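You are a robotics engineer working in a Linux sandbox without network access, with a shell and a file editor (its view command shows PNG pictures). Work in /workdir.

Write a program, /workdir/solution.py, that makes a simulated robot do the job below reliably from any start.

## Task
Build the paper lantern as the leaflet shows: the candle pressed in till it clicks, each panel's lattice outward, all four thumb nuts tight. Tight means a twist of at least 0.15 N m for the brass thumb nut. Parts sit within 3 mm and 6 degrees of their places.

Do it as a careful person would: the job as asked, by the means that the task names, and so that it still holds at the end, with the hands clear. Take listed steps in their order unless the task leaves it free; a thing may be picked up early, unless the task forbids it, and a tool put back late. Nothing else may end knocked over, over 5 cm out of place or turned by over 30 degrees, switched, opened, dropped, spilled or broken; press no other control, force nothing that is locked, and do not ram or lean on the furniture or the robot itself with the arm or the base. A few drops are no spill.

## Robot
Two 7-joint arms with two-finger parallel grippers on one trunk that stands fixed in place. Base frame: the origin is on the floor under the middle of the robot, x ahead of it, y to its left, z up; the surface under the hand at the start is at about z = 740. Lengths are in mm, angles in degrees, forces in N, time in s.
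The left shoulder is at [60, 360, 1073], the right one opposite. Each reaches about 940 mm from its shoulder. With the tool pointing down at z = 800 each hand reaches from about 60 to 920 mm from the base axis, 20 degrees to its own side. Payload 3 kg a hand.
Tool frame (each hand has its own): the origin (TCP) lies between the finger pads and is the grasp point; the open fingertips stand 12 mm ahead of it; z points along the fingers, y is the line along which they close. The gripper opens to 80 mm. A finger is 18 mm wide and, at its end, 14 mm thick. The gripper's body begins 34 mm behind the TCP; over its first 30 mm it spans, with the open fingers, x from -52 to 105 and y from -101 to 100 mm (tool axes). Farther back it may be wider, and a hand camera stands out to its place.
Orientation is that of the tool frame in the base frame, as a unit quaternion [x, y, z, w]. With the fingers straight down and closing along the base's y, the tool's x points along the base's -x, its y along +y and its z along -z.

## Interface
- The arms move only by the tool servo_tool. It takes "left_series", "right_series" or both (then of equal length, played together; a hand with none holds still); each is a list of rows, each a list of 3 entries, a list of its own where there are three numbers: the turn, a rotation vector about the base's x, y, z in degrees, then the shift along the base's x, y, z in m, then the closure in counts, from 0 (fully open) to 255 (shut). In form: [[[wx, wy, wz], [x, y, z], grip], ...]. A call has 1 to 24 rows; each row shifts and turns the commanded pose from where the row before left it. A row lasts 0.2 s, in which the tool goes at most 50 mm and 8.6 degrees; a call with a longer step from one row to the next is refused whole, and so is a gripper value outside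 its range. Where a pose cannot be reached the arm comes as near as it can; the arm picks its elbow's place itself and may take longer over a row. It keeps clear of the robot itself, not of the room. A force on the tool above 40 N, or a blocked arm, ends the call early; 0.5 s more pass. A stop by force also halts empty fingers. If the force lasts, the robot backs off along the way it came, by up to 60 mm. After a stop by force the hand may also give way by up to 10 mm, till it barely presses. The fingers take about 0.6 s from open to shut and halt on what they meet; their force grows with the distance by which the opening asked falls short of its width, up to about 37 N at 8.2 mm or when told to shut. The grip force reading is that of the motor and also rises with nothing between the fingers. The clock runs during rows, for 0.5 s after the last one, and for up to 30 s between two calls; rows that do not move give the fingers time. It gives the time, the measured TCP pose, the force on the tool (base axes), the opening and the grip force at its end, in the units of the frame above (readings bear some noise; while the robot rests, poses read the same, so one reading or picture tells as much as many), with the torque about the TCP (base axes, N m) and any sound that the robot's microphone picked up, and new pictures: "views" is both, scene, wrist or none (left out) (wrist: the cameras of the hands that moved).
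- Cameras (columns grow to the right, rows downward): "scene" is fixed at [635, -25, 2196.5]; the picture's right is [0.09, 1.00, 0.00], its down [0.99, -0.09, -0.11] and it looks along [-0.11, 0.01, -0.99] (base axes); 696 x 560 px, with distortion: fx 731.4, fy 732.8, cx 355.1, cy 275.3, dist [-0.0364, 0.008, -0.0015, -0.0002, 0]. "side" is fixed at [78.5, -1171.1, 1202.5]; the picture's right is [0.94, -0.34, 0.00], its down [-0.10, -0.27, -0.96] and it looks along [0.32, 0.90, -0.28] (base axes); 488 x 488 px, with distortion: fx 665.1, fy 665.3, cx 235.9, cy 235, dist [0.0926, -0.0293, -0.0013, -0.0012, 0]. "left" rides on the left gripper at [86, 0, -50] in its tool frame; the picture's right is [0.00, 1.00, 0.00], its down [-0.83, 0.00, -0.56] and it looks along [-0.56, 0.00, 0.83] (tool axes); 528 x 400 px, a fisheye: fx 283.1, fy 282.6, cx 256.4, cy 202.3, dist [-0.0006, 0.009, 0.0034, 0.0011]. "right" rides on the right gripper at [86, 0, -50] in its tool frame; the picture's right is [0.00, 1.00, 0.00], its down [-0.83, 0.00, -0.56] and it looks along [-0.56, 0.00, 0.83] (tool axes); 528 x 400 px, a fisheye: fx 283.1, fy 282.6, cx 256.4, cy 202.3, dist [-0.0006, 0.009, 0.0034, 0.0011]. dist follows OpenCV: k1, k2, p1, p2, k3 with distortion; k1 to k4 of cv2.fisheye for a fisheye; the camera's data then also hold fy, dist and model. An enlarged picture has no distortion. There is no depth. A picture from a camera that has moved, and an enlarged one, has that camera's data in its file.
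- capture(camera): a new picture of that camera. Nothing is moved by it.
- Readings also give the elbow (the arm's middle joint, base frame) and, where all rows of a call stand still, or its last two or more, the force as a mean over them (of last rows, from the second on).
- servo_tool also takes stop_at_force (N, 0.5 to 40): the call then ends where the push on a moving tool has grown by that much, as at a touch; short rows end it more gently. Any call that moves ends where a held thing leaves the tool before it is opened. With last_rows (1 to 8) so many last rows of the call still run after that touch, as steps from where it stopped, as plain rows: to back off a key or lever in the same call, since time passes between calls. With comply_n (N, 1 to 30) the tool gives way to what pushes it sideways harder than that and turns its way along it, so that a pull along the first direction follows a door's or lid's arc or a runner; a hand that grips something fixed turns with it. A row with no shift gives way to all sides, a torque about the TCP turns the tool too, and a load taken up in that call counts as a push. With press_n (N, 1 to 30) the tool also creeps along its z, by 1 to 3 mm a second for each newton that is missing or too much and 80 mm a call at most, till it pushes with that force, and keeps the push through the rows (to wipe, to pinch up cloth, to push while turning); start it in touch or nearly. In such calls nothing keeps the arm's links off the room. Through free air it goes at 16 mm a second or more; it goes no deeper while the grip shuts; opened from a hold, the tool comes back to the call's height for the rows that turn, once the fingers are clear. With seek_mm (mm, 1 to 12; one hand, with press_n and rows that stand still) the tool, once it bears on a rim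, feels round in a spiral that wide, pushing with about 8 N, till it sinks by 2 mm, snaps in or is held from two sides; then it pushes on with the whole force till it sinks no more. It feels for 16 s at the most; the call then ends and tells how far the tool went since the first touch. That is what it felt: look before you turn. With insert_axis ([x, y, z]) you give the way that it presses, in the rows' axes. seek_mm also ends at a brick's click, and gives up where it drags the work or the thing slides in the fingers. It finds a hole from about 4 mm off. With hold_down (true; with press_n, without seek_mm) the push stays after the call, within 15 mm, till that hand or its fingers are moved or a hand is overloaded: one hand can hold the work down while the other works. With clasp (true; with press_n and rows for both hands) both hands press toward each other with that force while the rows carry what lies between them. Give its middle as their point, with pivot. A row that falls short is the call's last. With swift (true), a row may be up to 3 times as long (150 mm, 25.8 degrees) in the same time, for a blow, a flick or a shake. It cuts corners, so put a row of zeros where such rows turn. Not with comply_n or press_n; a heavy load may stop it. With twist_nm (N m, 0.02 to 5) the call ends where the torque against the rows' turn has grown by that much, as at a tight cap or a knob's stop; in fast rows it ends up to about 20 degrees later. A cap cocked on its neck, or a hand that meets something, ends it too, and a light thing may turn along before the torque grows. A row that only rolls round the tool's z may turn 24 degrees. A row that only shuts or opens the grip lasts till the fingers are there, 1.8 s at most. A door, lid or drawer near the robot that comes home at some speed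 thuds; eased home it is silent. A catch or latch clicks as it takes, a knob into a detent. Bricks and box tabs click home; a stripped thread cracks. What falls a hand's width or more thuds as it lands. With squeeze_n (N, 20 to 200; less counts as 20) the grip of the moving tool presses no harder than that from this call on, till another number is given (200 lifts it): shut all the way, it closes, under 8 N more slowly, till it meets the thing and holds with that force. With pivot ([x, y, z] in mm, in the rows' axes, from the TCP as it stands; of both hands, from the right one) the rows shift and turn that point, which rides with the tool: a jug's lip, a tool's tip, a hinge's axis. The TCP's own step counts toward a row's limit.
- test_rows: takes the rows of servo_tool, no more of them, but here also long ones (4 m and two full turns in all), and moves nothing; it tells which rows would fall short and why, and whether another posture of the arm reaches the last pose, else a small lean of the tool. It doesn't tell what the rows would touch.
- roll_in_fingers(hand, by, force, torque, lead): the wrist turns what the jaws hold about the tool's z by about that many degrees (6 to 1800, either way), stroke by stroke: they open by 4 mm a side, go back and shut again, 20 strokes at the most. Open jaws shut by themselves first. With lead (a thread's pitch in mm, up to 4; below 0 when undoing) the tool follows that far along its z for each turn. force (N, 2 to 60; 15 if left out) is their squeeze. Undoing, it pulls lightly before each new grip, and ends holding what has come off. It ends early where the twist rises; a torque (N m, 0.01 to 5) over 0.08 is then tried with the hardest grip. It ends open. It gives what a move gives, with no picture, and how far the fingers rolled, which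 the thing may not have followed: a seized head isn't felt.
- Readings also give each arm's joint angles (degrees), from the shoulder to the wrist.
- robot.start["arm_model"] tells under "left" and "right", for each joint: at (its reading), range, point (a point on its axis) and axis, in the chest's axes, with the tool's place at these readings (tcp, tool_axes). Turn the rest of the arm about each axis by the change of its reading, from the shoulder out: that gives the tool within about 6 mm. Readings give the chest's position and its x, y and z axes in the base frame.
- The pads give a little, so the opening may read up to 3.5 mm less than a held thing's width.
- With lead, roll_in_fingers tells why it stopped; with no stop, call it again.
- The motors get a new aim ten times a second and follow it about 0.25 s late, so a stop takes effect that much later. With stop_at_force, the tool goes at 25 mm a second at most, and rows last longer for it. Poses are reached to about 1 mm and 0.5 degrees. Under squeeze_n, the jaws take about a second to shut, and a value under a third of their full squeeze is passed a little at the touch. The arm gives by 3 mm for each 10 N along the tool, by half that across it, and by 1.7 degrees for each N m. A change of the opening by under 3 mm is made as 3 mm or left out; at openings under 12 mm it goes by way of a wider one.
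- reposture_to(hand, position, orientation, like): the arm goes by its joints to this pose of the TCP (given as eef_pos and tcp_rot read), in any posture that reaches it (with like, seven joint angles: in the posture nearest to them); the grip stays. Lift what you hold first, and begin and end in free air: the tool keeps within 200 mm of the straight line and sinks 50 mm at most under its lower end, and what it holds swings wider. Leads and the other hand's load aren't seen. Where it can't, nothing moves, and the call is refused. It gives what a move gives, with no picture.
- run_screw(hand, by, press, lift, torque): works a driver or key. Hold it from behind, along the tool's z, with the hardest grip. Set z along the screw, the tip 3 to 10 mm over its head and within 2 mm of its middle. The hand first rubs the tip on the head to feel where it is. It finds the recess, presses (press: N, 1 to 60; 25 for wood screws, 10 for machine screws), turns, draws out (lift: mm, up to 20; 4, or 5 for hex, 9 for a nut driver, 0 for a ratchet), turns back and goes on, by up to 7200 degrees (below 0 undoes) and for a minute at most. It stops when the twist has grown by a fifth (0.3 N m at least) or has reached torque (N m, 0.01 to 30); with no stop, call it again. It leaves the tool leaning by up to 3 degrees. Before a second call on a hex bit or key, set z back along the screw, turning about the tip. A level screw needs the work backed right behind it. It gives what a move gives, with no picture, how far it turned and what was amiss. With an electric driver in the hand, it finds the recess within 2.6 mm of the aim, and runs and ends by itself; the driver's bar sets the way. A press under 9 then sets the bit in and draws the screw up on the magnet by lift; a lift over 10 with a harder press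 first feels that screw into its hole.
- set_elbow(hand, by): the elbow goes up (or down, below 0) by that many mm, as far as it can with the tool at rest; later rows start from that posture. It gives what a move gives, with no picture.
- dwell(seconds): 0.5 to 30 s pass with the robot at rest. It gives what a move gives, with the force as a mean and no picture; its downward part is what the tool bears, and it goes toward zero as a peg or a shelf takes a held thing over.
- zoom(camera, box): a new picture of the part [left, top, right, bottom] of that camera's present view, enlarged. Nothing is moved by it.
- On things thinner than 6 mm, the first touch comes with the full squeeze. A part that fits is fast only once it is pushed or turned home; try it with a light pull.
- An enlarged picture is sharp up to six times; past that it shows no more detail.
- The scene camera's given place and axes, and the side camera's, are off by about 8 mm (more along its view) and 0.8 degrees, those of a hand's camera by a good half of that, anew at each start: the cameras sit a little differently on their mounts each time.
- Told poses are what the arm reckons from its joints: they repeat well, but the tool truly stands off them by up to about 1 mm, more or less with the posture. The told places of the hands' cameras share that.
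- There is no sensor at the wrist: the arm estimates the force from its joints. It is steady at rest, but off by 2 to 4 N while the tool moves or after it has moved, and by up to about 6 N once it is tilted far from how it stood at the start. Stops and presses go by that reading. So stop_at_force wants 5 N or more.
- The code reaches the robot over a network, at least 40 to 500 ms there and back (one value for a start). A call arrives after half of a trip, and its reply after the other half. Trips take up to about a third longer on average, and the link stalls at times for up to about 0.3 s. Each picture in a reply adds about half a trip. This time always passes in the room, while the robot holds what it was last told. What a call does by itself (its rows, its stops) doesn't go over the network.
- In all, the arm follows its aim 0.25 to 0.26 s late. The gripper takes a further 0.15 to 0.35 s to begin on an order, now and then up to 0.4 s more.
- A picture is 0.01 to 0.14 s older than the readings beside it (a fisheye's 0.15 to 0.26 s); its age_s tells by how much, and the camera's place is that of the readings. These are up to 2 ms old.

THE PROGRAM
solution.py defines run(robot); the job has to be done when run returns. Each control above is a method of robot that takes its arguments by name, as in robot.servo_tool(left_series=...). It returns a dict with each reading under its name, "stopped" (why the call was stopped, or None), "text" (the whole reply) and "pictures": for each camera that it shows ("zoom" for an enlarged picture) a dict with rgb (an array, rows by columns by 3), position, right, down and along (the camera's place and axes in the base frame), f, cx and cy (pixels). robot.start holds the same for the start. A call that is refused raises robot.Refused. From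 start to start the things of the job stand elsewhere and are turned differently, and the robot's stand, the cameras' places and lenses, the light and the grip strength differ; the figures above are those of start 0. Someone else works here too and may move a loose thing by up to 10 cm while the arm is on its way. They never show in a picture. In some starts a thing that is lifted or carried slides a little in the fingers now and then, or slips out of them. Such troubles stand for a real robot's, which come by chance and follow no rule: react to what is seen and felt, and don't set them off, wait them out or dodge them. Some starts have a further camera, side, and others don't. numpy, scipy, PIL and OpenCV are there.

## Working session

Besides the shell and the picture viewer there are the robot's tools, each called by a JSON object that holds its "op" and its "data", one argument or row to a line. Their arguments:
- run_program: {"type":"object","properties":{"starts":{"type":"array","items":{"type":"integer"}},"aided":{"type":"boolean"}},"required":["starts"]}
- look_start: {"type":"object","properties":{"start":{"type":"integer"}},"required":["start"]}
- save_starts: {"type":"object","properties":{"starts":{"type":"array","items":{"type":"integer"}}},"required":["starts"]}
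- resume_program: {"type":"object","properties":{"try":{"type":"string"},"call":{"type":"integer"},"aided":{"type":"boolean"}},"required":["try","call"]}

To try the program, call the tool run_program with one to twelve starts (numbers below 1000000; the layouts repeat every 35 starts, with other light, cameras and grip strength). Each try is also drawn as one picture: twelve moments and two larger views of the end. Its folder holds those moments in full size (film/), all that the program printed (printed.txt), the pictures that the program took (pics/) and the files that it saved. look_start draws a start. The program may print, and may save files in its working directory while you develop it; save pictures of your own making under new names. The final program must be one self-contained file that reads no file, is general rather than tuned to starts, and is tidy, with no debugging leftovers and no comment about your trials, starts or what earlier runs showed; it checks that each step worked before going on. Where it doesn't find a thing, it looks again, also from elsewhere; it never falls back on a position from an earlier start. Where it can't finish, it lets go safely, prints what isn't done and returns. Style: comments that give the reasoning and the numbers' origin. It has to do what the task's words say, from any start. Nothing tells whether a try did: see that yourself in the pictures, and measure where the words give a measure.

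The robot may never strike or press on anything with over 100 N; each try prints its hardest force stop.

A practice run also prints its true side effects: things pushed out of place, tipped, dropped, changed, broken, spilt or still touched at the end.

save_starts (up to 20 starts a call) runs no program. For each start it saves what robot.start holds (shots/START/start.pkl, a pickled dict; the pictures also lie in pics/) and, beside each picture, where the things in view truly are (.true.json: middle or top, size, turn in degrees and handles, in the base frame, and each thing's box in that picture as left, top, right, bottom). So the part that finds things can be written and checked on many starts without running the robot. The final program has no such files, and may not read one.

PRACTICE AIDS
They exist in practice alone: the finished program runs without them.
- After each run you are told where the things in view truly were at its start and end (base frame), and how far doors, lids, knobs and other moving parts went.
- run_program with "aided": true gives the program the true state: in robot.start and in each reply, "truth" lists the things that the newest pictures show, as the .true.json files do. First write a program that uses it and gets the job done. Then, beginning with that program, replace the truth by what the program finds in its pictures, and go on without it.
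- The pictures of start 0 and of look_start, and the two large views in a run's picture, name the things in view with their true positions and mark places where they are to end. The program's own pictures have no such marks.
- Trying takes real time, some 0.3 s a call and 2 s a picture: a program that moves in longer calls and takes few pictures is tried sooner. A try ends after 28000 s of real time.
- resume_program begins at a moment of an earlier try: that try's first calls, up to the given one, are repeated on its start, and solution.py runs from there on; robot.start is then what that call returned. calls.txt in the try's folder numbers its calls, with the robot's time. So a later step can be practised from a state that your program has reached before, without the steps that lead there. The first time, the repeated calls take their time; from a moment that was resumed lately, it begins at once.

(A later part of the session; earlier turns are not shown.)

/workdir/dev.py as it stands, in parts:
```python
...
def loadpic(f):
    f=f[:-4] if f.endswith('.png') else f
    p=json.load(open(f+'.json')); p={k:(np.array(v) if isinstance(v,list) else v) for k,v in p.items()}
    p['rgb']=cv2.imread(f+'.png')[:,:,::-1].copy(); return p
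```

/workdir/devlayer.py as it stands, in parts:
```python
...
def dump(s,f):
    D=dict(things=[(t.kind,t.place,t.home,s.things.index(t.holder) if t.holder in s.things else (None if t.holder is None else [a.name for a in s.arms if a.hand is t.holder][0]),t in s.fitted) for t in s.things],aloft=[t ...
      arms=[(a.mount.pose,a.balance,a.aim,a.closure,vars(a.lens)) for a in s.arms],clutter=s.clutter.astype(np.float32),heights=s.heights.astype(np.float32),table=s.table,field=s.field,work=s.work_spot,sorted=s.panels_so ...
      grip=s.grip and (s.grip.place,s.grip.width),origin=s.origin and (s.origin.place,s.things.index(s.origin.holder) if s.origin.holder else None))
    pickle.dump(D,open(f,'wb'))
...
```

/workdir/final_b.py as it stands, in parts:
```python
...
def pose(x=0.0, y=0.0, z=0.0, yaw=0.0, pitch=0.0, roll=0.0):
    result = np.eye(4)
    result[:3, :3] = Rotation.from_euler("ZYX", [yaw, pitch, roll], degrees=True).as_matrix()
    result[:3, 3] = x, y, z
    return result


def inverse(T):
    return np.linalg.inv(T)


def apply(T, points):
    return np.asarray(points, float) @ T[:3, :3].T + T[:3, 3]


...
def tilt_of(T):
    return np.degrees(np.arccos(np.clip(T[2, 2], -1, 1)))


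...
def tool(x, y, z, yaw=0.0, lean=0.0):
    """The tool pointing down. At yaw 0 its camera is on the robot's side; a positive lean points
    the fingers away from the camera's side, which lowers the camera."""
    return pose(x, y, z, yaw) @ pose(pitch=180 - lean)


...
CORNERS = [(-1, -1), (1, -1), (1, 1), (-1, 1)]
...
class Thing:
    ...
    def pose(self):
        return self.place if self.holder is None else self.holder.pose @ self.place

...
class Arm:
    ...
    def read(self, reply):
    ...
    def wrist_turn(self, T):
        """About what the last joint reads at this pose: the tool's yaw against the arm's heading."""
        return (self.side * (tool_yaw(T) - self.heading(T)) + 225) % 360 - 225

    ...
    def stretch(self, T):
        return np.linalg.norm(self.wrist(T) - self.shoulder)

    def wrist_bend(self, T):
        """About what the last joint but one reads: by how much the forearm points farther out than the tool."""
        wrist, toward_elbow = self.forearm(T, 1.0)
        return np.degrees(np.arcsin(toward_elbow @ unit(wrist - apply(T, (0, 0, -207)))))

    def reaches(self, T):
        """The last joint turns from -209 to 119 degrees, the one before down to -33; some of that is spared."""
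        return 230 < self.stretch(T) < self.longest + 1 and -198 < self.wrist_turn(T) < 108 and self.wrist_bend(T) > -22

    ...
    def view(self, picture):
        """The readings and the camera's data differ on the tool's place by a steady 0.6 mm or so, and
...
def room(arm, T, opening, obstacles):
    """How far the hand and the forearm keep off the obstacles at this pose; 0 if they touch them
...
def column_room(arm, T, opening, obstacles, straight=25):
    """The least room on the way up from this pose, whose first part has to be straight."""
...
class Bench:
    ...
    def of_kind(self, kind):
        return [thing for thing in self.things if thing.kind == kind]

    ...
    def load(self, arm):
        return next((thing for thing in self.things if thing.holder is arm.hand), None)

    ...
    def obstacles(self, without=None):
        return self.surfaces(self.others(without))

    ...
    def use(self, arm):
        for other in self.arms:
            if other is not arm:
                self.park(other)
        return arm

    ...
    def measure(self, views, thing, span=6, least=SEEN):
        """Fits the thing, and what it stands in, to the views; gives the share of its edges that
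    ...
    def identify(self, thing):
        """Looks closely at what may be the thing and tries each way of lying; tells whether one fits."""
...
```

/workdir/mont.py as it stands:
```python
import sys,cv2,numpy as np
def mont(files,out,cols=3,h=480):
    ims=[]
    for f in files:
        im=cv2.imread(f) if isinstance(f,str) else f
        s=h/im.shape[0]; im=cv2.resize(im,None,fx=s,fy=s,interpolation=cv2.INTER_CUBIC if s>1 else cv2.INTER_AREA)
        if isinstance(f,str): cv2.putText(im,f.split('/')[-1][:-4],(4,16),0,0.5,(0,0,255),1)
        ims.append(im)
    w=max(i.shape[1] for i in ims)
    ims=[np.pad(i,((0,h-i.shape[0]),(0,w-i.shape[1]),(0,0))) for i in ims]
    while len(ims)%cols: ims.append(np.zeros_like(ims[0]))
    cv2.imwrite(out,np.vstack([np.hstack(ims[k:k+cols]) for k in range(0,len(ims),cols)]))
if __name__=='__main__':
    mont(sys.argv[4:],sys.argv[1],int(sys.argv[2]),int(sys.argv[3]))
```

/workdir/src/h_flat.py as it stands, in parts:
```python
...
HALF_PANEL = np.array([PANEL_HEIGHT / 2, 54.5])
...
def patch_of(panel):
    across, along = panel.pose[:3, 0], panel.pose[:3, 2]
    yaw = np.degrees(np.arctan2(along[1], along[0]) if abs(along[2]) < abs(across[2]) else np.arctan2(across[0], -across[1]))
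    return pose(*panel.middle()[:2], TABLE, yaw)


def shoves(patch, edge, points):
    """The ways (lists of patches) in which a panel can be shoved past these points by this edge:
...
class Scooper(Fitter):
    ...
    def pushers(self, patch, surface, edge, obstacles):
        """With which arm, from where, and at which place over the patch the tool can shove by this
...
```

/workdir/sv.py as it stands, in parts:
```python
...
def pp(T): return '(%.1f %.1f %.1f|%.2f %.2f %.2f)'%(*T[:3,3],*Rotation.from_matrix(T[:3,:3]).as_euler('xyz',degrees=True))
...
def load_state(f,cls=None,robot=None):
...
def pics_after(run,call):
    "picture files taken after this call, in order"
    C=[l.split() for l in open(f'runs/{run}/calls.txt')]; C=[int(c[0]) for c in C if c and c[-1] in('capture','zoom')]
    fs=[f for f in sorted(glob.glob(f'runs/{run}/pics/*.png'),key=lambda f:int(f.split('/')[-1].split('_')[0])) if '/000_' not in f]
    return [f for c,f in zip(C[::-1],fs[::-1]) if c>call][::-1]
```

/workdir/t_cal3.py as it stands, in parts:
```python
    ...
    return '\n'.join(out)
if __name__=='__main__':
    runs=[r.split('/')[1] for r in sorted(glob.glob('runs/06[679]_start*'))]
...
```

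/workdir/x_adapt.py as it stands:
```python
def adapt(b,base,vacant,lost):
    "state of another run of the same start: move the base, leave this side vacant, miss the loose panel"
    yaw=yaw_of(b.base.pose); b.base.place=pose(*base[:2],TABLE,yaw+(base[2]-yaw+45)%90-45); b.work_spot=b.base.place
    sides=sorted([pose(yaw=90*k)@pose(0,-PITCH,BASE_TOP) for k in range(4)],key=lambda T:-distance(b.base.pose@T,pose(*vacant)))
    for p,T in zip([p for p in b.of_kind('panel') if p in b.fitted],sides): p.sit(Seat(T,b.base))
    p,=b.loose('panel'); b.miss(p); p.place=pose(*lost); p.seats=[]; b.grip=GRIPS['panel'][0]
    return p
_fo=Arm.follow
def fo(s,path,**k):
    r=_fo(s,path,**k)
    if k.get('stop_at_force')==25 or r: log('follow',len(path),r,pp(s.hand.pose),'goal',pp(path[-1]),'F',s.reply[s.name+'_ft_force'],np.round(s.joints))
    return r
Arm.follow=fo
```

{"op": "resume_program", "data": {
  "try": "073_start179",
  "call": 397
}}

```text
start 179: the program ran to its end; ended at 1329 s after 142 calls; force stops 0; side effects: none; picture: runs/076_start179/film.png
truly, at the start (base frame, mm): lantern base middle [557.0, -55.0, 760.0], turned -169.0 degrees; lantern post middle [727.0, -161.0, 835.0], turned -13.0 degrees; paper panel middle [694.0, 126.0, 812.0], turned -83.0 degrees; lantern post middle [713.0, -219.0, 835.0], turned -103.0 degrees; paper panel middle [737.0, 131.0, 812.0], turned -83.0 degrees; lantern post middle [771.0, -233.0, 835.0], turned 77.0 degrees; paper panel middle [773.0, 136.0, 812.0], turned -83.0 degrees; lantern post middle [785.0, -175.0, 835.0], turned 167.0 degrees; paper panel middle [817.0, 142.0, 812.0], turned -83.0 degrees; lantern top frame middle [661.0, 407.0, 747.0], turned 66.0 degrees; candle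 middle [569.0, -352.0, 758.0], turned 116.0 degrees; brass thumb nut middle [634.0, -365.0, 748.0], turned -44.0 degrees; brass thumb nut middle [613.0, -255.0, 748.0], turned 126.0 degrees; brass thumb nut middle [436.0, -101.0, 748.0], turned -139.0 degrees; brass thumb nut middle [691.0, -368.0, 748.0], turned -20.0 degrees; post stand middle [749.0, -197.0, 754.0], turned -103.0 degrees
truly, at the end (base frame, mm): lantern base middle [495.0, 76.0, 760.0], turned 147.0 degrees; lantern post middle [412.0, 57.0, 837.0], turned -33.0 degrees; paper panel middle [462.0, 25.0, 834.0], turned -33.0 degrees; lantern post middle [513.0, -7.0, 837.0], turned 58.0 degrees; paper panel middle [546.0, 43.0, 834.0], turned 57.0 degrees; lantern post middle [477.0, 159.0, 837.0], turned -123.0 degrees; paper panel middle [552.0, 439.0, 742.0], turned -114.0 degrees; lantern post middle [578.0, 94.0, 837.0], turned 147.0 degrees; paper panel middle [444.0, 107.0, 834.0], turned -123.0 degrees; lantern top frame middle [686.0, 397.0, 747.0], turned 66.0 degrees; candle middle [495.0, 76.0, 800.0], turned 163.0 degrees; brass thumb nut middle [634.0, -365.0, 748.0], turned -44.0 degrees; brass thumb nut middle [613.0, -255.0, 748.0], turned 126.0 degrees; brass thumb nut middle [436.0, -101.0, 748.0], turned -139.0 degrees; brass thumb nut middle [691.0, -368.0, 748.0], turned -20.0 degrees; panel stand middle [755.0, 134.0, 753.0], turned -83.0 degrees
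trial True 0.0 left (426.0 495.6 753.1|65.4 0.0 180.0) lattice up
trial True 0.0 left (441.8 487.0 753.1|-114.1 0.0 -180.0) lattice up
 that has fallen is not to be seen")
<run_path>.GiveUp: the panel that has fallen is not to be seen

3 142
```

```bash
cd /workdir; cut -c1-260 runs/076_start179/log.txt | grep -v " end \|hunt" | sed 's/   */ /g' | head -75; ls runs/076_start179/film
```

```text
 0 0 > look_for panel(530.0 440.0 0.0|0.0 0.0 0.0)
 6 889 fit 3 frame:0.90 | frame(-1.8 0.1 -0.4|0.0 0.0 0.0) 
 6 889 > identify panel(582.1 425.4 742.8|-115.0 -0.1 90.1)
 12 907 fit 3 panel:1.00 | panel(-2.9 -0.1 -2.6|0.0 0.0 0.0) 
 12 907 fit 3 panel:1.00 | panel(2.9 0.1 -2.7|0.0 -0.0 0.0) 
 12 907 fit 3 panel:0.03 | panel(2.6 0.7 0.0|-0.1 0.0 0.0) f12_0
 12 907 fit 3 panel:0.03 | panel(1.0 1.1 0.0|1.0 0.0 0.0) f12_1
 12 907 fit 3 panel:0.05 | panel(0.0 -1.8 0.7|0.0 0.0 -0.2) f12_2
 12 907 fit 3 panel:0.05 | panel(-0.0 -1.3 0.7|-0.0 0.0 -0.6) f12_3
 12 907 identify => True
 12 907 look_for => True
 12 907 joints [ 3 -34 -29 140 -16 71 -16] [ -30 -16 21 136 7 59 -133]
 12 907 > fit_panel 
 12 907 > stand_panel_up panel(579.6 425.2 742.2|65.4 -0.0 -90.0)
 12 907 > skim left -0.60
 18 922 steer 4 miss [0.15 0.44 0. ] lag [ 0.66 1.29 -0.1 ] q7 -120.9 -135 stretch 319
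 19 925 touch stopped in row 9 ( F [0.5, 0.5, -0.7] T [-0.14, -0.12, -0.06] o 40.1
 19 925 follow 9 stopped in row 9 (left hand): the force on the tool changed by as much as was asked; the commanded pose now lies on the row's line, as far along as the tool got (425.7 494.8 752.3|65.3 -0.1 -179.8) goal (426.5 496.5 749.0|65.4 0.0 18
 19 925 sink_to left (426.0 495.6 749.1|65.4 0.0 180.0) 6 => 3.20
 22 938 follow 57 None (540.3 442.4 826.9|65.1 -0.0 141.9) goal (541.0 442.9 826.9|65.4 0.0 142.0) F [2.2, -2.5, -0.6] [ -68. 35. 42. 151. -29. -21. -122.]
 22 938 skim => True
 23 940 shut 0.0 22.7
 29 956 reposture left (400.0 560.0 1120.0|180.0 0.0 180.0) => None
 29 956 > look_for panel(520.9 452.1 0.0|0.0 0.0 0.0)
 35 966 fit 3 frame:0.83 | frame(10.7 0.1 -0.4|-0.2 0.0 0.0) 
 35 966 > identify panel(594.8 418.1 743.1|-113.0 -0.1 90.1)
 41 984 fit 3 panel:0.99 | panel(-2.7 -0.5 -3.0|-0.0 -0.0 0.0) 
 41 984 fit 3 panel:1.00 | panel(2.7 0.5 -3.0|-0.0 0.0 -0.0) 
 41 984 fit 3 panel:0.05 | panel(2.9 0.5 0.1|0.0 0.0 0.0) f41_4
 41 984 fit 3 panel:0.05 | panel(-1.1 -0.2 0.0|-0.9 0.0 0.0) f41_5
 41 984 fit 3 panel:0.04 | panel(0.1 0.6 2.8|0.0 0.0 -0.3) f41_6
 41 984 fit 3 panel:0.04 | panel(0.0 -0.0 3.2|0.0 0.0 0.8) f41_7
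 41 984 identify => True
 41 984 look_for => True
 41 984 joints [ 3 -34 -29 140 -16 71 -16] [ -63 -22 52 134 20 62 -143]
 41 984 > fit_panel 
 41 984 > stand_panel_up panel(596.2 418.1 742.2|65.9 0.0 -90.0)
 41 984 > skim left -0.60
 48 1004 steer 4 miss [ 0.34 -0.5 -0.4 ] lag [ 1.54 -1.6 1.35] q7 -7.8 48 stretch 330
 49 1006 touch stopped in row 9 ( F [1.8, -1.6, 1.9] T [0.12, 0.01, -0.01] o 40.1
 49 1006 follow 9 stopped in row 9 (left hand): the force on the tool changed by as much as was asked; the commanded pose now lies on the row's line, as far along as the tool got (441.9 486.8 752.2|-114.1 -0.1 -179.8) goal (443.0 485.9 750.5|-114.1 0.
 49 1006 sink_to left (441.8 487.0 749.1|-114.1 0.0 -180.0) 6 => 3.10
 52 1020 follow 55 None (550.4 438.6 826.5|-114.1 0.2 -142.1) goal (551.3 438.2 826.8|-114.1 0.0 -142.0) F [1.8, -2.7, 0.2] [-122. -40. 114. 143. 119. 50. -35.]
 52 1020 skim => True
 53 1021 shut 0.0 22.9
 59 1033 reposture left (400.0 560.0 1120.0|180.0 0.0 180.0) => None
 59 1033 > look_for panel(537.3 444.4 0.0|0.0 0.0 0.0)
 65 1043 fit 3 frame:0.30 | frame(-4.6 1.0 -0.3|0.3 0.0 0.0) f65_8
 65 1043 > identify panel(638.5 401.1 743.5|-111.3 0.2 90.1)
 71 1061 fit 3 panel:0.46 | panel(-3.0 0.1 -0.7|-0.0 -0.1 0.0) f71_9
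 71 1061 fit 3 panel:0.59 | panel(3.0 -0.1 -3.5|-0.0 0.1 -0.0) f71_10
 71 1061 fit 3 panel:0.02 | panel(0.8 0.7 0.0|-0.0 0.0 0.0) f71_11
 71 1061 fit 3 panel:0.05 | panel(-2.0 -3.0 -0.1|0.3 0.0 0.0) f71_12
 71 1061 fit 3 panel:0.03 | panel(-0.1 -1.7 -4.1|0.0 0.0 -0.9) f71_13
 71 1061 fit 3 panel:0.03 | panel(0.0 3.2 -4.4|0.0 0.0 1.5) f71_14
 71 1061 fit 3 panel:0.46 | panel(-2.6 -1.2 0.3|0.4 -0.2 0.0) f71_15
 71 1061 fit 3 panel:0.69 | panel(2.7 -8.7 -0.6|0.2 0.2 -5.8) f71_16
 71 1061 fit 3 panel:0.13 | panel(6.1 1.6 3.5|-0.4 -4.3 1.8) f71_17
 71 1061 fit 3 panel:0.12 | panel(-6.1 -0.5 2.5|-1.5 5.1 -1.5) f71_18
 71 1061 fit 3 panel:0.11 | panel(4.8 -1.3 -1.8|-0.3 0.0 -0.2) f71_19
 71 1061 fit 3 panel:0.11 | panel(-3.5 2.3 -2.5|-0.3 0.0 0.8) f71_20
 71 1061 identify => False
 71 1061 > identify panel(613.2 414.8 743.4|-112.0 0.1 90.3)
 77 1087 fit 3 panel:0.47 | panel(-2.9 -0.5 -10.4|-0.0 -0.1 0.0) f77_21
 77 1087 fit 3 panel:0.44 | panel(2.8 0.6 -4.7|-0.0 0.2 -0.0) f77_22
 77 1087 fit 3 panel:0.03 | panel(2.0 1.1 -0.1|0.2 0.0 0.0) f77_23
 77 1087 fit 3 panel:0.03 | panel(3.1 -1.0 -0.0|-0.6 0.0 0.0) f77_24
 77 1087 fit 3 panel:0.03 | panel(-0.1 -0.7 -4.0|0.0 0.0 -0.4) f77_25
 77 1087 fit 3 panel:0.03 | panel(-0.1 -0.4 -3.8|-0.0 0.0 -0.1) f77_26
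 77 1087 fit 3 panel:0.38 | panel(4.1 -1.8 0.6|0.4 -1.7 0.0) f77_27
 77 1087 fit 3 panel:0.68 | panel(-4.2 -9.5 -1.2|0.5 1.9 -6.5) f77_28
 77 1087 fit 3 panel:0.10 | panel(16.7 5.7 -0.1|1.1 -7.6 2.0) f77_29
 77 1087 fit 3 panel:0.06 | panel(-12.1 -3.0 0.8|0.7 7.1 -1.2) f77_30
 77 1087 fit 3 panel:0.10 | panel(6.0 -0.2 0.1|-0.1 0.8 0.7) f77_31
 77 1087 fit 3 panel:0.11 | panel(-7.1 0.2 -0.7|0.2 -1.3 -0.5) f77_32
00_875s.png
01_922s.png
02_922s.png
03_977s.png
04_1028s.png
05_1083s.png
06_1083s.png
07_1145s.png
08_1208s.png
09_1290s.png
10_1290s.png
11_1329s.png
```

```bash
cd /workdir && for f in $(grep -l "> scoop_up" runs/0[5-7]*/log.txt); do echo "== $f"; grep -A14 "> scoop_up" $f | grep -E "> scoop_up|shut|sink_to|!!|stretch|find_again|STOP" | sed 's/   */ /g' | awk '/scoop_up panel/{printf "\n%s %s %s %s %s %s %s %s |",$1,$5,$6,$7,$8,$9,$10,$11} /stretch/{printf " str %s",$NF} /sink_to/{printf " sink %s",$NF} /shut/{printf " shut %s",$4} /find_again/{printf " back %s",$6}'; echo; done 2>/dev/null | grep -v '^$' | cut -c1-200; grep -n "fingertips" -A14 src/b_camera.py | sed -n 1,50p
```

```text
== runs/050_start22/log.txt
0 panel(532.4 -23.6 742.2|-59.9 0.0 -90.0) left grip(0.0 | str 607 sink 3.30 shut 0.0
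== runs/051_start22/log.txt
0 panel(532.4 -23.6 742.2|-59.9 0.0 -90.0) left grip(0.0 | str 608 sink 3.40 shut 4.5
== runs/052_start85/log.txt
26 panel(500.7 42.1 742.2|-164.8 0.0 -90.0) left grip(30.0 | str 616 sink 3.10 shut 0.0
55 panel(491.1 59.1 742.2|16.7 0.0 90.0) right grip(30.0 | str 496 sink 3.20 shut 0.0
83 panel(482.6 76.1 742.2|-166.8 -0.0 -90.0) left grip(30.0 | str 582 sink 3.10 shut 0.0
== runs/053_start85/log.txt
0 panel(500.7 42.1 742.2|-164.8 0.0 -90.0) left grip(30.0 | str 618 sink 3.00
== runs/054_start85/log.txt
49 panel(512.3 53.2 742.2|9.8 0.0 90.0) left grip(15.0 | str 603 sink 3.10 shut 4.2 back panel
== runs/055_start80/log.txt
374 panel(517.7 175.9 742.2|-62.5 0.0 90.0) left grip(-15.0 | str 318 sink 3.20
394 panel(519.5 176.6 742.2|-62.7 0.0 90.0) left grip(-15.0 | str 319 sink 3.20 shut 4.5 back panel back panel
== runs/058_start104/log.txt
477 panel(703.8 126.6 742.2|1.1 0.0 -90.0) left grip(15.0 | str 634 sink 3.40 shut 0.0
500 panel(702.1 276.8 742.2|178.3 -0.0 -90.0) left grip(0.0 | str 605 sink 3.60 shut 4.3 back panel
== runs/072_start161/log.txt
417 panel(551.8 -11.3 742.2|54.2 0.0 -90.0) left grip(0.0 | str 576 sink 3.50 shut 4.3 back base(397.8
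== runs/075_start179/log.txt
12 panel(579.9 425.0 742.2|65.4 -0.0 -90.0) left grip(0.0 | str 319 sink 3.30
144:def fingertips(T, opening):
145-    """The black pads and the white ends of the fingers behind them. Only the edges around the
146-    faces toward the camera are plain enough to measure."""
147:    tips = Thing("fingertips", T, solids=[
148-        box(material, 18, side * (opening / 2 + np.array(depths)), (-5, 10.35))
149-        for side in (-1, 1) for material, depths in ((BLACK, (0.3, 9.6)), (WHITE, (9.6, 13.9)))])
150-    x, y, z = tips.edge_points.T
151-    plain = (x > 8.9) & (np.abs(y) > opening / 2 + 2) & (np.abs(y) < opening / 2 + 13) & (z > -4)
152-    tips.edge_points, tips.edge_tangents = tips.edge_points[plain], tips.edge_tangents[plain]
153-    return tips
```

```bash
cd /workdir && grep -v hunt runs/051_start22/log.txt | sed 's/   */ /g' | cut -c1-200 | head -24; echo; grep -n "> scoop_up" -B3 -A16 runs/058_start104/log.txt | grep -v "hunt\|panel:0\.0" | sed 's/   */ /g' | cut -c1-200; echo;  grep -n "> scoop_up" -A10 runs/055_start80/log.txt | grep -v "hunt\|panel:0\.0" | sed 's/   */ /g' | cut -c1-230
```

```text
 0 0 joints [-29 -29 -1 140 -1 68 -30] [ 7 14 31 103 -8 65 -123]
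 0 0 > fit_panel 
 0 0 > stand_panel_up panel(532.4 -23.6 742.2|-59.9 0.0 -90.0)
 0 0 > scoop_up panel(532.4 -23.6 742.2|-59.9 0.0 -90.0) left grip(0.0 0.0 114.0|-0.0 0.0 180.0)c0.0 seat(628.3 234.6 748.0|104.4 0.0 0.0)
 0 0 > skim left 40.00 0.40
 3 552 steer 1 miss [-0.08 0.28 -0.3 ] lag [ 0.43 0.16 -1. ] q7 -27.5 -34 stretch 608
 4 554 touch stopped in row 9 ( F [0.3, -1.4, 1.0] T [0.13, 0.11, -0.05] o 39.9
 4 554 sink_to left (678.6 61.1 749.1|120.1 0.0 -180.0) 6 => 3.40
 7 567 skim => True
 8 569 shut 4.5 29.3
 9 571 > put left panel(536.2 -21.5 757.1|-59.8 0.1 -37.9) seat(628.3 234.6 748.0|-75.6 0.0 0.0)
 9 571 > lower left panel(536.2 -21.5 757.1|-59.8 0.1 -37.9) seat(628.3 234.6 748.0|-75.6 0.0 0.0) 0 0 False
 12 575 fit 2 panel:0.73 | panel(3.4 -0.4 0.2|0.0 -1.1 -0.6) 
 12 575 fit 2 panel:0.78 | panel(1.1 0.7 12.6|0.0 -3.3 0.0) 
 12 575 fit 2 panel:0.78 | panel(1.6 0.7 17.6|0.1 -3.2 0.0) 
 12 575 fit 2 panel:0.78 | panel(1.7 0.8 24.1|0.1 -3.4 0.0) 
 12 575 fit 2 panel:0.54 | panel(-8.9 0.3 16.7|0.1 3.9 -0.3) f12_0
 12 575 fit 2 panel:0.92 | panel(0.1 0.6 -0.0|0.0 -0.3 0.3) 
 12 575 fit 2 panel:1.00 | panel(-1.2 0.8 -11.8|0.1 -3.5 0.1) 
 12 575 !! gauge_load the panel's lattice is on its other face
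 13 578 > lower left panel(630.1 110.9 948.1|104.8 -0.2 0.0) seat(628.3 234.6 748.0|104.4 0.0 0.0) 0 0 True
 16 579 fit 2 panel:1.00 | panel(0.0 -0.0 -0.1|0.0 -0.1 -0.1) 
 16 579 gauge_load left panel(627.8 114.4 938.1|104.8 -0.3 -0.1) => 1.00
 18 583 fit 1 panel:0.90 panel stand:1.00 panel:0.92 | panel stand(0.1 0.3 -0.0|0.1 0.0 0.0) 

567- 477 912 joints [ 10 -36 -34 140 -20 72 -13] [ 16 17 0 96 0 67 -128]
568- 477 912 > fit_panel 
569- 477 912 > stand_panel_up panel(703.8 126.6 742.2|1.1 0.0 -90.0)
570: 477 912 > scoop_up panel(703.8 126.6 742.2|1.1 0.0 -90.0) left grip(15.0 0.0 114.0|180.0 0.0 180.0)c0.6 seat(714.4 334.2 748.0|84.4 0.0 0.0)
571- 477 912 > skim left -0.60
572- 481 927 steer 1 miss [-0.35 0.12 -0.2 ] lag [-0.2 -0.67 -0.7 ] q7 15.2 24 stretch 634
573- 482 930 touch stopped in row 9 ( F [-2.7, -1.5, 1.4] T [0.23, 0.09, 0.02] o 40.1
574- 482 930 sink_to left (719.6 86.9 749.1|-178.9 0.0 -180.0) 6 => 3.40
575- 485 943 skim => True
576- 486 944 shut 0.0 26.8
577- 487 945 !! scoop_up the fallen panel did not come up
578- 488 949 > look_for panel(702.6 191.1 0.0|0.0 0.0 0.0)
579- 494 958 fit 3 panel stand:0.85 | panel stand(-7.6 -2.0 -0.5|3.8 0.0 0.0) 
580- 494 958 fit 3 panel:0.25 base:0.98 post:0.84 post:0.29 post:0.98 post:0.62 panel:0.45 panel:0.34 panel:0.62 | base(0.5 0.8 -0.2|-0.3 0.0 0.0) panel(0.2 0.8 -0.2|-1.9 0.0 -0.6) 
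581- 494 958 fit 3 panel:0.38 panel stand:0.83 | panel stand(0.0 -0.0 -0.6|0.0 0.0 0.0) panel(1.1 0.2 -0.6|0.3 0.0 1.6) f494_46
583- 494 958 fit 3 panel:0.38 panel stand:0.83 | panel stand(0.0 -0.0 -0.6|0.0 0.0 0.0) panel(1.1 0.3 -0.6|0.3 0.0 -0.4) f494_48
--
599- 500 977 joints [ 10 -36 -34 140 -20 72 -13] [ 26 17 -12 98 4 66 -131]
600- 500 977 > fit_panel 
601- 500 977 > stand_panel_up panel(702.1 276.8 742.2|178.3 -0.0 -90.0)
602: 500 977 > scoop_up panel(702.1 276.8 742.2|178.3 -0.0 -90.0) left grip(0.0 0.0 114.0|180.0 0.0 180.0)c0.0 seat(713.5 346.0 748.0|88.2 0.0 0.0)
603- 500 977 > skim left -0.60
604- 504 992 steer 1 miss [-0.3 0.25 0.1 ] lag [-0.41 -1.01 0.7 ] q7 4.8 20 stretch 605
605- 505 994 touch stopped in row 9 ( F [-2.0, 0.1, 0.5] T [0.11, 0.05, -0.02] o 40.1
606- 505 994 sink_to left (697.0 107.8 749.1|178.3 0.0 -180.0) 6 => 3.60
607- 508 1008 skim => True
608- 509 1009 shut 4.3 34.0
609- 510 1011 > find_again left panel stand(653.5 347.8 740.0|-91.8 0.0 0.0)
610- 512 1014 search panel stand(653.8 357.0 740.0|-90.1 0.0 0.0) 0.74
611- 512 1014 fit 1 panel stand:1.00 | panel stand(-0.4 -1.6 0.1|-0.9 0.0 0.0) 
612- 512 1014 > put left panel(653.2 347.8 1005.7|-1.4 0.1 -0.2) seat(712.2 356.3 748.0|89.0 0.0 0.0)
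613- 512 1014 > lower left panel(653.2 347.8 1005.7|-1.4 0.1 -0.2) seat(712.2 356.3 748.0|89.0 0.0 0.0) 0 0 False
614- 515 1018 fit 2 panel:0.88 | panel(2.3 1.1 0.3|-0.1 -0.1 0.2) 
615- 515 1018 fit 2 panel:0.87 | panel(1.9 1.1 2.1|-0.1 0.2 0.1) 
616- 515 1018 fit 2 panel:0.87 | panel(2.0 1.1 8.6|-0.1 0.3 0.1) 
617- 515 1018 fit 2 panel:0.85 | panel(2.0 1.0 15.1|-0.1 0.4 0.1) 
618- 515 1018 fit 2 panel:0.78 | panel(7.8 0.6 -0.7|-0.0 -3.1 -0.1) 

677: 374 1676 > scoop_up panel(517.7 175.9 742.2|-62.5 0.0 90.0) left grip(-15.0 0.0 114.0|180.0 0.0 180.0)c0.6 seat(663.4 215.3 748.0|72.3 0.0 0.0)
678- 374 1676 > skim left -0.60
679- 377 1692 steer 1 miss [ 0.18 0.22 -0.5 ] lag [ 0.55 -0.56 1.2 ] q7 -76.5 -23 stretch 318
680- 378 1695 touch stopped in row 9 ( F [-0.4, 1.4, 1.5] T [-0.33, -0.06, 0.1] o 39.9
681- 378 1695 sink_to left (360.9 111.1 749.1|117.5 0.0 180.0) 6 => 3.20
682- 379 1697 touch stopped in row 5 ( stopped in row 5 (left hand): the force on the tool passed its limit at 40 N (the readings are from after the stop); the commanded pose is now the measured one F [-1.5, 0.8, 0.7] T [-0.3, -0.
683- 379 1697 skim => False
684- 380 1698 !! scoop_up the fallen panel did not come up
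685- 382 1706 > look_for panel(460.5 146.1 0.0|0.0 0.0 0.0)
686- 388 1717 fit 3 base:0.88 post:0.83 post:0.86 post:0.82 post:0.55 panel:0.70 candle:0.87 | base(-0.1 0.1 -1.4|0.0 0.0 0.0) 
687- 388 1717 fit 3 panel stand:0.93 | panel stand(0.1 0.4 -0.2|-0.0 0.0 0.0) 
--
716: 394 1737 > scoop_up panel(519.5 176.6 742.2|-62.7 0.0 90.0) left grip(-15.0 0.0 114.0|180.0 0.0 180.0)c0.6 seat(663.7 215.0 748.0|72.2 0.0 0.0)
717- 394 1737 > skim left -0.60
718- 397 1755 steer 1 miss [0.04 0.13 0.4 ] lag [-0.32 -1.44 0.1 ] q7 -77.1 -23 stretch 319
719- 398 1757 touch stopped in row 9 ( F [-0.9, 0.7, 1.0] T [-0.11, -0.16, 0.12] o 39.9
720- 398 1757 sink_to left (362.4 112.3 749.1|117.3 0.0 180.0) 6 => 3.20
721- 401 1771 skim => True
722- 402 1772 shut 4.5 24.1
723- 403 1774 > find_again left panel stand(606.5 233.3 740.0|-107.8 0.0 0.0)
724- 409 1788 !! find_again the panel stand is not where it was
725- 409 1788 > put left panel(615.0 246.3 1006.3|56.8 -0.1 0.1) seat(663.7 215.0 748.0|72.2 0.0 0.0)
726- 409 1788 > lower left panel(615.0 246.3 1006.3|56.8 -0.1 0.1) seat(663.7 215.0 748.0|72.2 0.0 0.0) 0 0 False
```

```bash
cd /workdir && grep -E " end (base|frame|panel stand|post stand)" runs/051_start22/log.txt | sed 's/   */ /g'; cat > t_178.py <<'X'
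from sv import *
import sv
g=vars(tw); exec(open('x_adapt.py').read().split('_fo=')[0],g)
b=load_state('runs/074_start178/step370.pkl')
p=g['adapt'](b,(447,49,-38),(484,96),(744,29))
L=b.arms[1]
views=[L.view(loadpic(f'runs/073_start178/pics/{n}_zoom.png')) for n in (499,501,503)]
st=b.of_kind('panel stand')[0]; print(b.measure(views,st,14,.5),pp(st.pose))
b.close_views=lambda *a:views
p.place=pose(744,29,757)@pose(roll=90)@pose(z=-64)
print(b.identify(p),pp(p.pose),p.aloft,tilt_of(p.pose)); print(apply(p.pose,[(x,0,z) for x in(-54.5,54.5) for z in (0,129)]))
for t in b.things: print(t.kind,pp(t.pose))
pickle.dump((p.pose,st.pose),open('p178.pkl','wb'))
import matplotlib; matplotlib.use('Agg'); import matplotlib.pyplot as plt
O=b.obstacles(p); plt.figure(figsize=(11,9)); plt.scatter(-O[:,1],O[:,0],c=O[:,2],s=3,vmax=900); P=apply(p.pose,p.edge_points); plt.scatter(-P[:,1],P[:,0],c='r',s=4); plt.axis('equal'); plt.xlim(-500,400); plt.ylim(250,1000); plt.colorbar(); plt.savefig('/tmp/o.png',dpi=80)
X
python3 t_178.py 2>&1 | tail -32; python3 mont.py /tmp/m.png 3 400 runs/073_start178/pics/{499,501,503}_zoom.png
```

```text
0.5119047619047619 (702.9 137.1 740.0|0.00 0.00 -89.24)
True (807.1 30.7 756.4|90.02 15.90 -88.07) True 90.02300015407474
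[[805.32  83.06 771.33]
 [676.39  78.73 771.28]
 [808.85 -21.71 741.46]
 [679.93 -26.04 741.41]]
base (447.0 49.0 740.0|0.00 0.00 -38.00)
post stand (694.4 -252.8 740.0|0.00 0.00 -19.04)
post (362.8 38.7 770.0|-0.02 0.12 -36.60)
post (531.7 59.0 770.0|-0.18 -0.02 141.77)
post (436.7 133.4 770.0|-0.11 -0.18 -127.59)
post (457.2 -34.7 770.0|0.23 0.02 51.40)
panel stand (702.9 137.1 740.0|0.00 0.00 -89.24)
panel (410.1 1.7 770.0|0.00 0.00 -38.00)
panel (399.7 85.9 770.0|0.00 0.00 -128.00)
panel (807.1 30.7 756.4|90.02 15.90 -88.07)
panel (494.3 12.1 770.0|0.00 0.00 52.00)
frame (565.6 319.6 740.0|0.00 0.00 -7.55)
candle (447.0 49.0 772.5|0.00 0.00 157.00)
nut (320.0 -155.0 740.0|0.00 0.00 -14.42)
nut (578.4 -189.9 740.0|0.00 0.00 5.07)
nut (802.5 -245.6 740.0|0.00 0.00 4.54)
nut (919.7 -242.8 740.0|0.00 0.00 -1.36)
Traceback (most recent call last):
  File "/workdir/t_178.py", line 14, in <module>
    import matplotlib; matplotlib.use('Agg'); import matplotlib.pyplot as plt
    ^^^^^^^^^^^^^^^^^
ModuleNotFoundError: No module named 'matplotlib'
```

View /tmp/m.png

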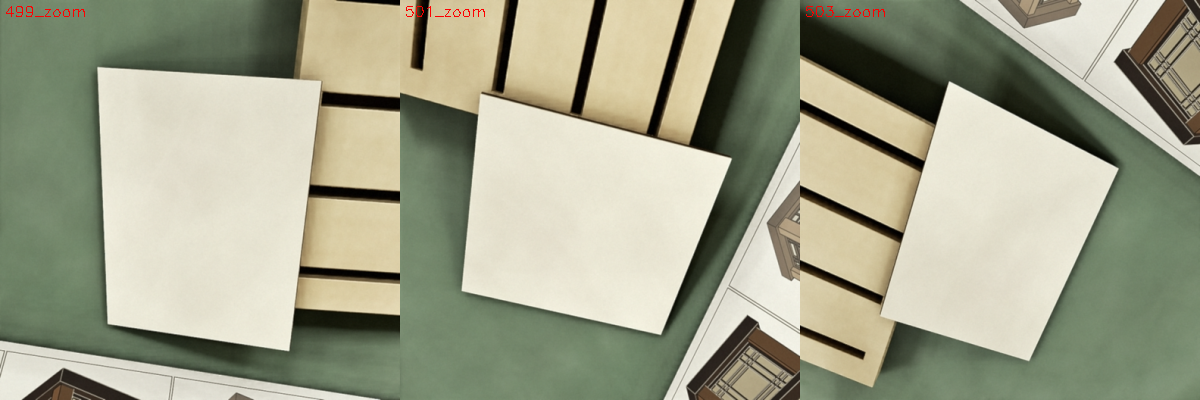

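```bash
cd /workdir && cat > t_178.py <<'X'
from sv import *
g=vars(tw); exec(open('x_adapt.py').read().split('_fo=')[0],g)
b=load_state('runs/074_start178/step370.pkl')
p=g['adapt'](b,(447,49,-38),(484,96),(744,29)); st=b.of_kind('panel stand')[0]
p.place,st.place=pickle.load(open('p178.pkl','rb')); p.aloft=True
def draw(b,p,extra=(),f='/tmp/o.png'):
    im=np.full((800,1100,3),255,np.uint8); px=lambda P:(int(550-P[1]),int(1020-P[0]))
    for P in b.obstacles(p): cv2.circle(im,px(P),1,(int(max(0,255-(P[2]-740)*2)),120,int(min(255,(P[2]-740)*2))),-1)
    for P in apply(p.pose,p.edge_points): cv2.circle(im,px(P),1,(0,0,0),-1)
    for T in extra: cv2.polylines(im,[np.array([px(apply(T,(*HALF_PANEL*c,0))) for c in CORNERS])],True,(0,160,0))
    cv2.imwrite(f,im)
if __name__=='__main__':
    draw(b,p)
    O=b.obstacles(p); start=patch_of(p); print(pp(start)); surface=apply(inverse(start)@p.pose,p.edge_points)
    for edge in (0,90,180,270):
        P=list(b.pushers(start,surface,edge,O)); S=list(shoves(start,edge,O)); print(edge,len(P),len(S))
        x,_,z=apply(pose(yaw=-edge),surface).T; height=max(z[x<x.mean()].min()-1.5,2.6)
        for lean,yaw,arm in product((0,15,30),(180,0),b.arms):
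            T=start@pose(yaw=edge)@pose(-5)@pose(x.min(),0,height,pitch=lean)@tool(-9.5,0,10.5,yaw)
            print('  ',lean,yaw,arm.name,pp(T),arm.reaches(T),round(arm.stretch(T)),round(arm.wrist_turn(T)),round(arm.wrist_bend(T)),'room %.1f col %.1f self %.1f'%(room(arm,T,40,O),column_room(arm,T,40,O),room(arm,T,40,apply(start,surface)))) if edge in (0,180) and T[0,3]>790 else 0
X
python3 t_178.py
```

```text
(742.6 28.5 740.0|0.00 0.00 -178.08)
0 0 29
   0 180 right (821.6 31.2 753.1|-180.00 0.00 -178.08) False 776 25 82 room 0.0 col 0.0 self 2.5
   0 180 left (821.6 31.2 753.1|-180.00 0.00 -178.08) False 750 25 81 room 0.0 col 0.0 self 2.5
   0 0 right (821.6 31.2 753.1|180.00 0.00 1.92) False 776 -155 82 room 0.0 col 0.0 self 2.5
   0 0 left (821.6 31.2 753.1|180.00 0.00 1.92) False 750 -155 81 room 0.0 col 0.0 self 2.5
   15 180 right (818.5 31.1 755.2|180.00 15.00 -178.08) False 733 25 66 room 0.0 col 0.0 self 0.0
   15 180 left (818.5 31.1 755.2|180.00 15.00 -178.08) True 707 25 55 room 0.0 col 0.0 self 0.0
   15 0 right (818.5 31.1 755.2|180.00 -15.00 1.92) False 733 -155 66 room 0.0 col 0.0 self 0.0
   15 0 left (818.5 31.1 755.2|180.00 -15.00 1.92) True 707 -155 55 room 0.0 col 0.0 self 0.0
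   30 180 right (815.1 30.9 756.4|180.00 30.00 -178.08) True 701 25 38 room 9.1 col 9.1 self 0.0
   30 180 left (815.1 30.9 756.4|180.00 30.00 -178.08) True 675 25 32 room 0.0 col 0.0 self 0.0
   30 0 right (815.1 30.9 756.4|180.00 -30.00 1.92) True 701 -155 38 room 7.6 col 7.6 self 0.0
   30 0 left (815.1 30.9 756.4|180.00 -30.00 1.92) True 675 -155 32 room 0.0 col 0.0 self 0.0
90 0 49
180 0 0
270 4 0
```

View /tmp/o.png

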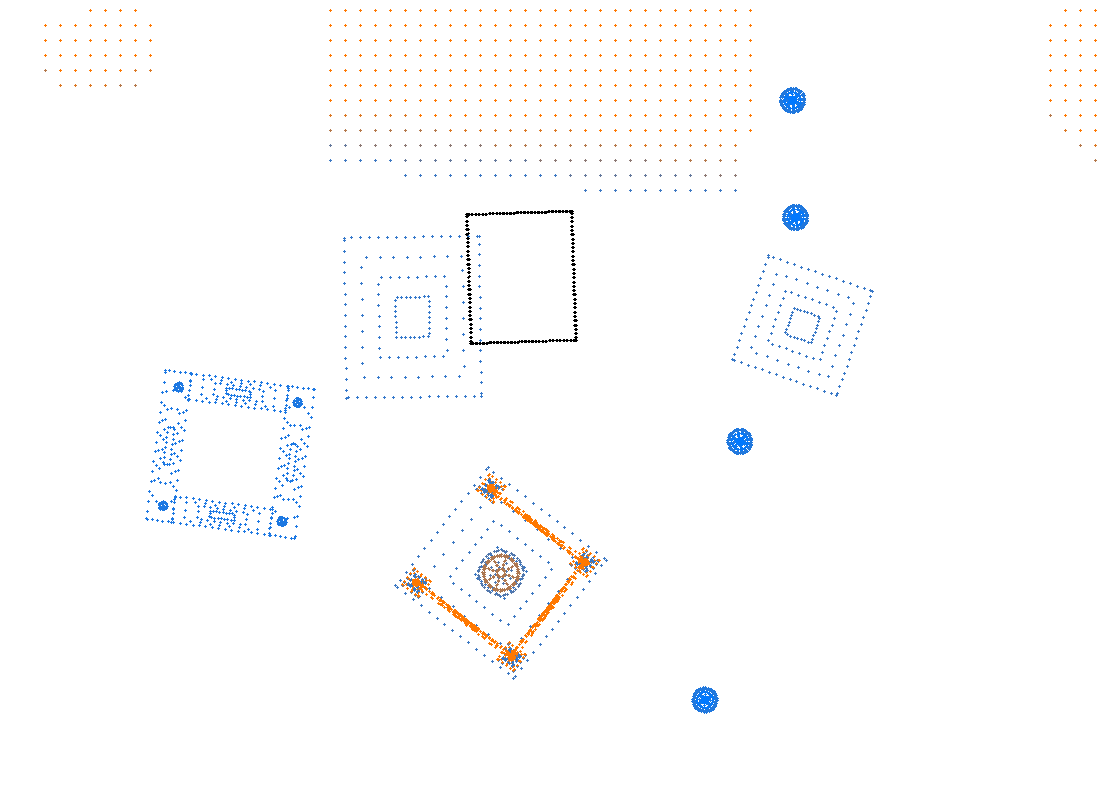

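```bash
cd /workdir && P=runs/073_start179/pics; python3 - <<'X'
from sv import *
import json
fs=pics_after('073_start179',310)[:24]
print(' '.join(f.split('/')[-1] for f in fs))
open('/tmp/fs','w').write(' '.join([f for f in fs if 'left' in f or 'right' in f][:12]))
for f in fs: print(f.split('/')[-1],np.round(loadpic(f)['position']),end='; ')
X
python3 mont.py /tmp/m.png 3 380 $(cat /tmp/fs); sed -n 305,325p runs/073_start179/calls.txt | tr '\n' ';'; cat t_cov.py; grep -n "def search" -A32 src/c_vision.py
```

```text
353_zoom.png 360_zoom.png 361_zoom.png 367_left.png 369_left.png 371_left.png 374_zoom.png 376_zoom.png 378_zoom.png 390_left.png 392_left.png 394_left.png 396_zoom.png 398_zoom.png 400_zoom.png 414_left.png 416_left.png 418_left.png 421_zoom.png 423_zoom.png 425_zoom.png 434_left.png 436_left.png 438_left.png
353_zoom.png [756. 235. 972.]; 360_zoom.png [ 732.  130. 1124.]; 361_zoom.png [ 732.  130. 1124.]; 367_left.png [ 364.  422. 1130.]; 369_left.png [ 346.  531. 1129.]; 371_left.png [ 451.  567. 1129.]; 374_zoom.png [ 302.  492. 1114.]; 376_zoom.png [ 270.  562. 1114.]; 378_zoom.png [ 333.  605. 1114.]; 390_left.png [ 470.  408. 1129.]; 392_left.png [ 466.  519. 1129.]; 394_left.png [ 575.  542. 1129.]; 396_zoom.png [ 328.  481. 1113.]; 398_zoom.png [ 304.  554. 1113.]; 400_zoom.png [ 371.  593. 1113.]; 414_left.png [ 457.  396. 1131.]; 416_left.png [ 455.  508. 1131.]; 418_left.png [ 563.  530. 1131.]; 421_zoom.png [ 475.  412. 1115.]; 423_zoom.png [ 474.  490. 1115.]; 425_zoom.png [ 550.  505. 1115.]; 434_left.png [ 457.  396. 1130.]; 436_left.png [ 455.  506. 1130.]; 438_left.png [ 564.  528. 1131.]; 305 634.9 s servo_tool;306 635.3 s zoom;307 637.2 s servo_tool;308 637.9 s test_rows;309 639.0 s servo_tool;310 644.0 s servo_tool;311 644.4 s zoom;312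 646.5 s servo_tool;313 648.8 s servo_tool;314 650.2 s servo_tool;315 652.0 s servo_tool;316 657.3 s servo_tool;317 657.7 s zoom;318 658.2 s zoom;319 663.8 s servo_tool;320 665.3 s servo_tool;321 667.5 s servo_tool;322 673.2 s servo_tool;323 675.2 s servo_tool;324 675.6 s capture;325 679.0 s servo_tool;# offline: share of flat panel places that the planner solves
from sv import *
from t_fd import topview
import tw,pickle
def states():
    S=[]
    for f in sorted(glob.glob('runs/044_start*/step*.pkl')):
        D=pickle.load(open(f,'rb')); T=D['things']
        n=sum(t[0]=='panel' and t[4] for t in T)
        if sum(t[0]=='post' and t[4] for t in T)==4 and n<4 and all(t[3] is not None for t in T if t[0]=='panel'): S.append(f)
    return S
def case(k):
    rng=np.random.default_rng(k); f=S[rng.integers(len(S))]; b=load_state(f)
    st=b.of_kind('panel stand')[0]; p=rng.choice([q for q in b.of_kind('panel') if q.holder is st]); p.holder=None; p.place=pose()
    others=b.obstacles(p); others=others[others[:,2]<780]
    while 1:
        c=st.pose[:2,3]+rng.uniform(0.15,1)*(b.base.pose[:2,3]-st.pose[:2,3])+rng.normal(0,70,2)
        T=pose(*c,740,rng.uniform(0,360)); l=apply(inverse(T),others)
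        if not ((abs(l[:,0])<65)&(abs(l[:,1])<55)).any() and b.table[cell_at(apply(T,[(*HALF_PANEL*q,0) for q in CORNERS]))].all(): break
    p.place=T@pose(-64.5,0,2.25,90,0,90); return f,b,p
def solve(b,p):
    b.use=lambda a:a; E=[]; log=[]
    for a in b.arms: a.would_follow=lambda *x:True; a.travel=lambda x:None
    b.skim=lambda *a:True; b.scoop_up=lambda p,arm,grip,way,seat: b.fitted.append(p)
    fs=b.first_shove
    def first(*a): r=fs(*a); E.append(r[2]); return r
    b.first_shove=first
    for k in range(5):
        try: b.stand_panel_up(p)
        except NoWay: return -1-k,E
        if p in b.fitted: return k,E
        p.place=E[-1]@pose(-64.5,0,2.25,90,0,90); p.aloft=False
    return 9,E
def one(k):
    f,b,p=case(k); t=time.time(); T=patch_of(p); r,E=solve(b,p)
    return k,r,round(time.time()-t)
S=states()
if __name__=='__main__':
    from multiprocessing import Pool
    R=Pool(2).map(one,range(int(sys.argv[1]),int(sys.argv[2])),1); print(len(S),R); print(np.unique([r[1] for r in R],return_counts=True))
93:def search(views, group, others, where):
94-    """Moves the group to one place among these cells after another whose colours suit it, the most
95-    promising first. On a thing they suit to 0.45 or more, and on most others to less than 0.3."""
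96-    thing = group[0]
97-    material, height, size, symmetry = CLUES[thing.kind]
98-    total, count = material_map(views, others, material, TABLE + height)
99-    green, green_count = material_map(views, others, GREEN, TABLE)
100-    # A likely place has much of the material, and table all around it.
101-    green = (green + 0.07) / (green_count + 0.1)
102-    inner, outer = int(1.6 * size / CELL), int(1.6 * size / CELL) + 6
103-    ring = ((outer ** 2 * ndimage.uniform_filter(green, outer) - inner ** 2 * ndimage.uniform_filter(green, inner))
104-            / (outer ** 2 - inner ** 2)).clip(0)
105-    promise = ndimage.uniform_filter(total / (count + 0.1), int(size / CELL)) * ring ** 2 * where
106-    masks = [view.uncovered(others) for view in views]
107-    start, middle = thing.pose, thing.corners().mean(0)
108-    for _ in range(8):
109-        if promise.max() < 0.02:
110-            return
111-        spot = GRID[np.unravel_index(promise.argmax(), promise.shape)]
112-        promise[cells_near(spot, 0.6 * size)] = 0
113-        thing.pose = pose(*(spot - middle[:2])) @ start
114-        score = settle_on(views, masks, group, 0.45 * size, symmetry)
115-        score *= (np.sqrt(ring) * where)[cell_at(thing.middle())]
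116-        promise[cells_near(thing.middle(), 0.5 * size)] = 0
117-        if score > 0.3:
118-            yield score
119-
120-
121-def hunt(views, surprises, thing, rest, where, aloft):
122-    """Moves a fallen thing to where, among these cells, it best explains colours that nothing else
123-    does, by breeding from random poses; gives the score, up to 1 for each view. rest: a pose in
124-    which it can lie on the table. aloft: whether it may also lie higher, or lean."""
125-    random = np.random.default_rng(0)
```

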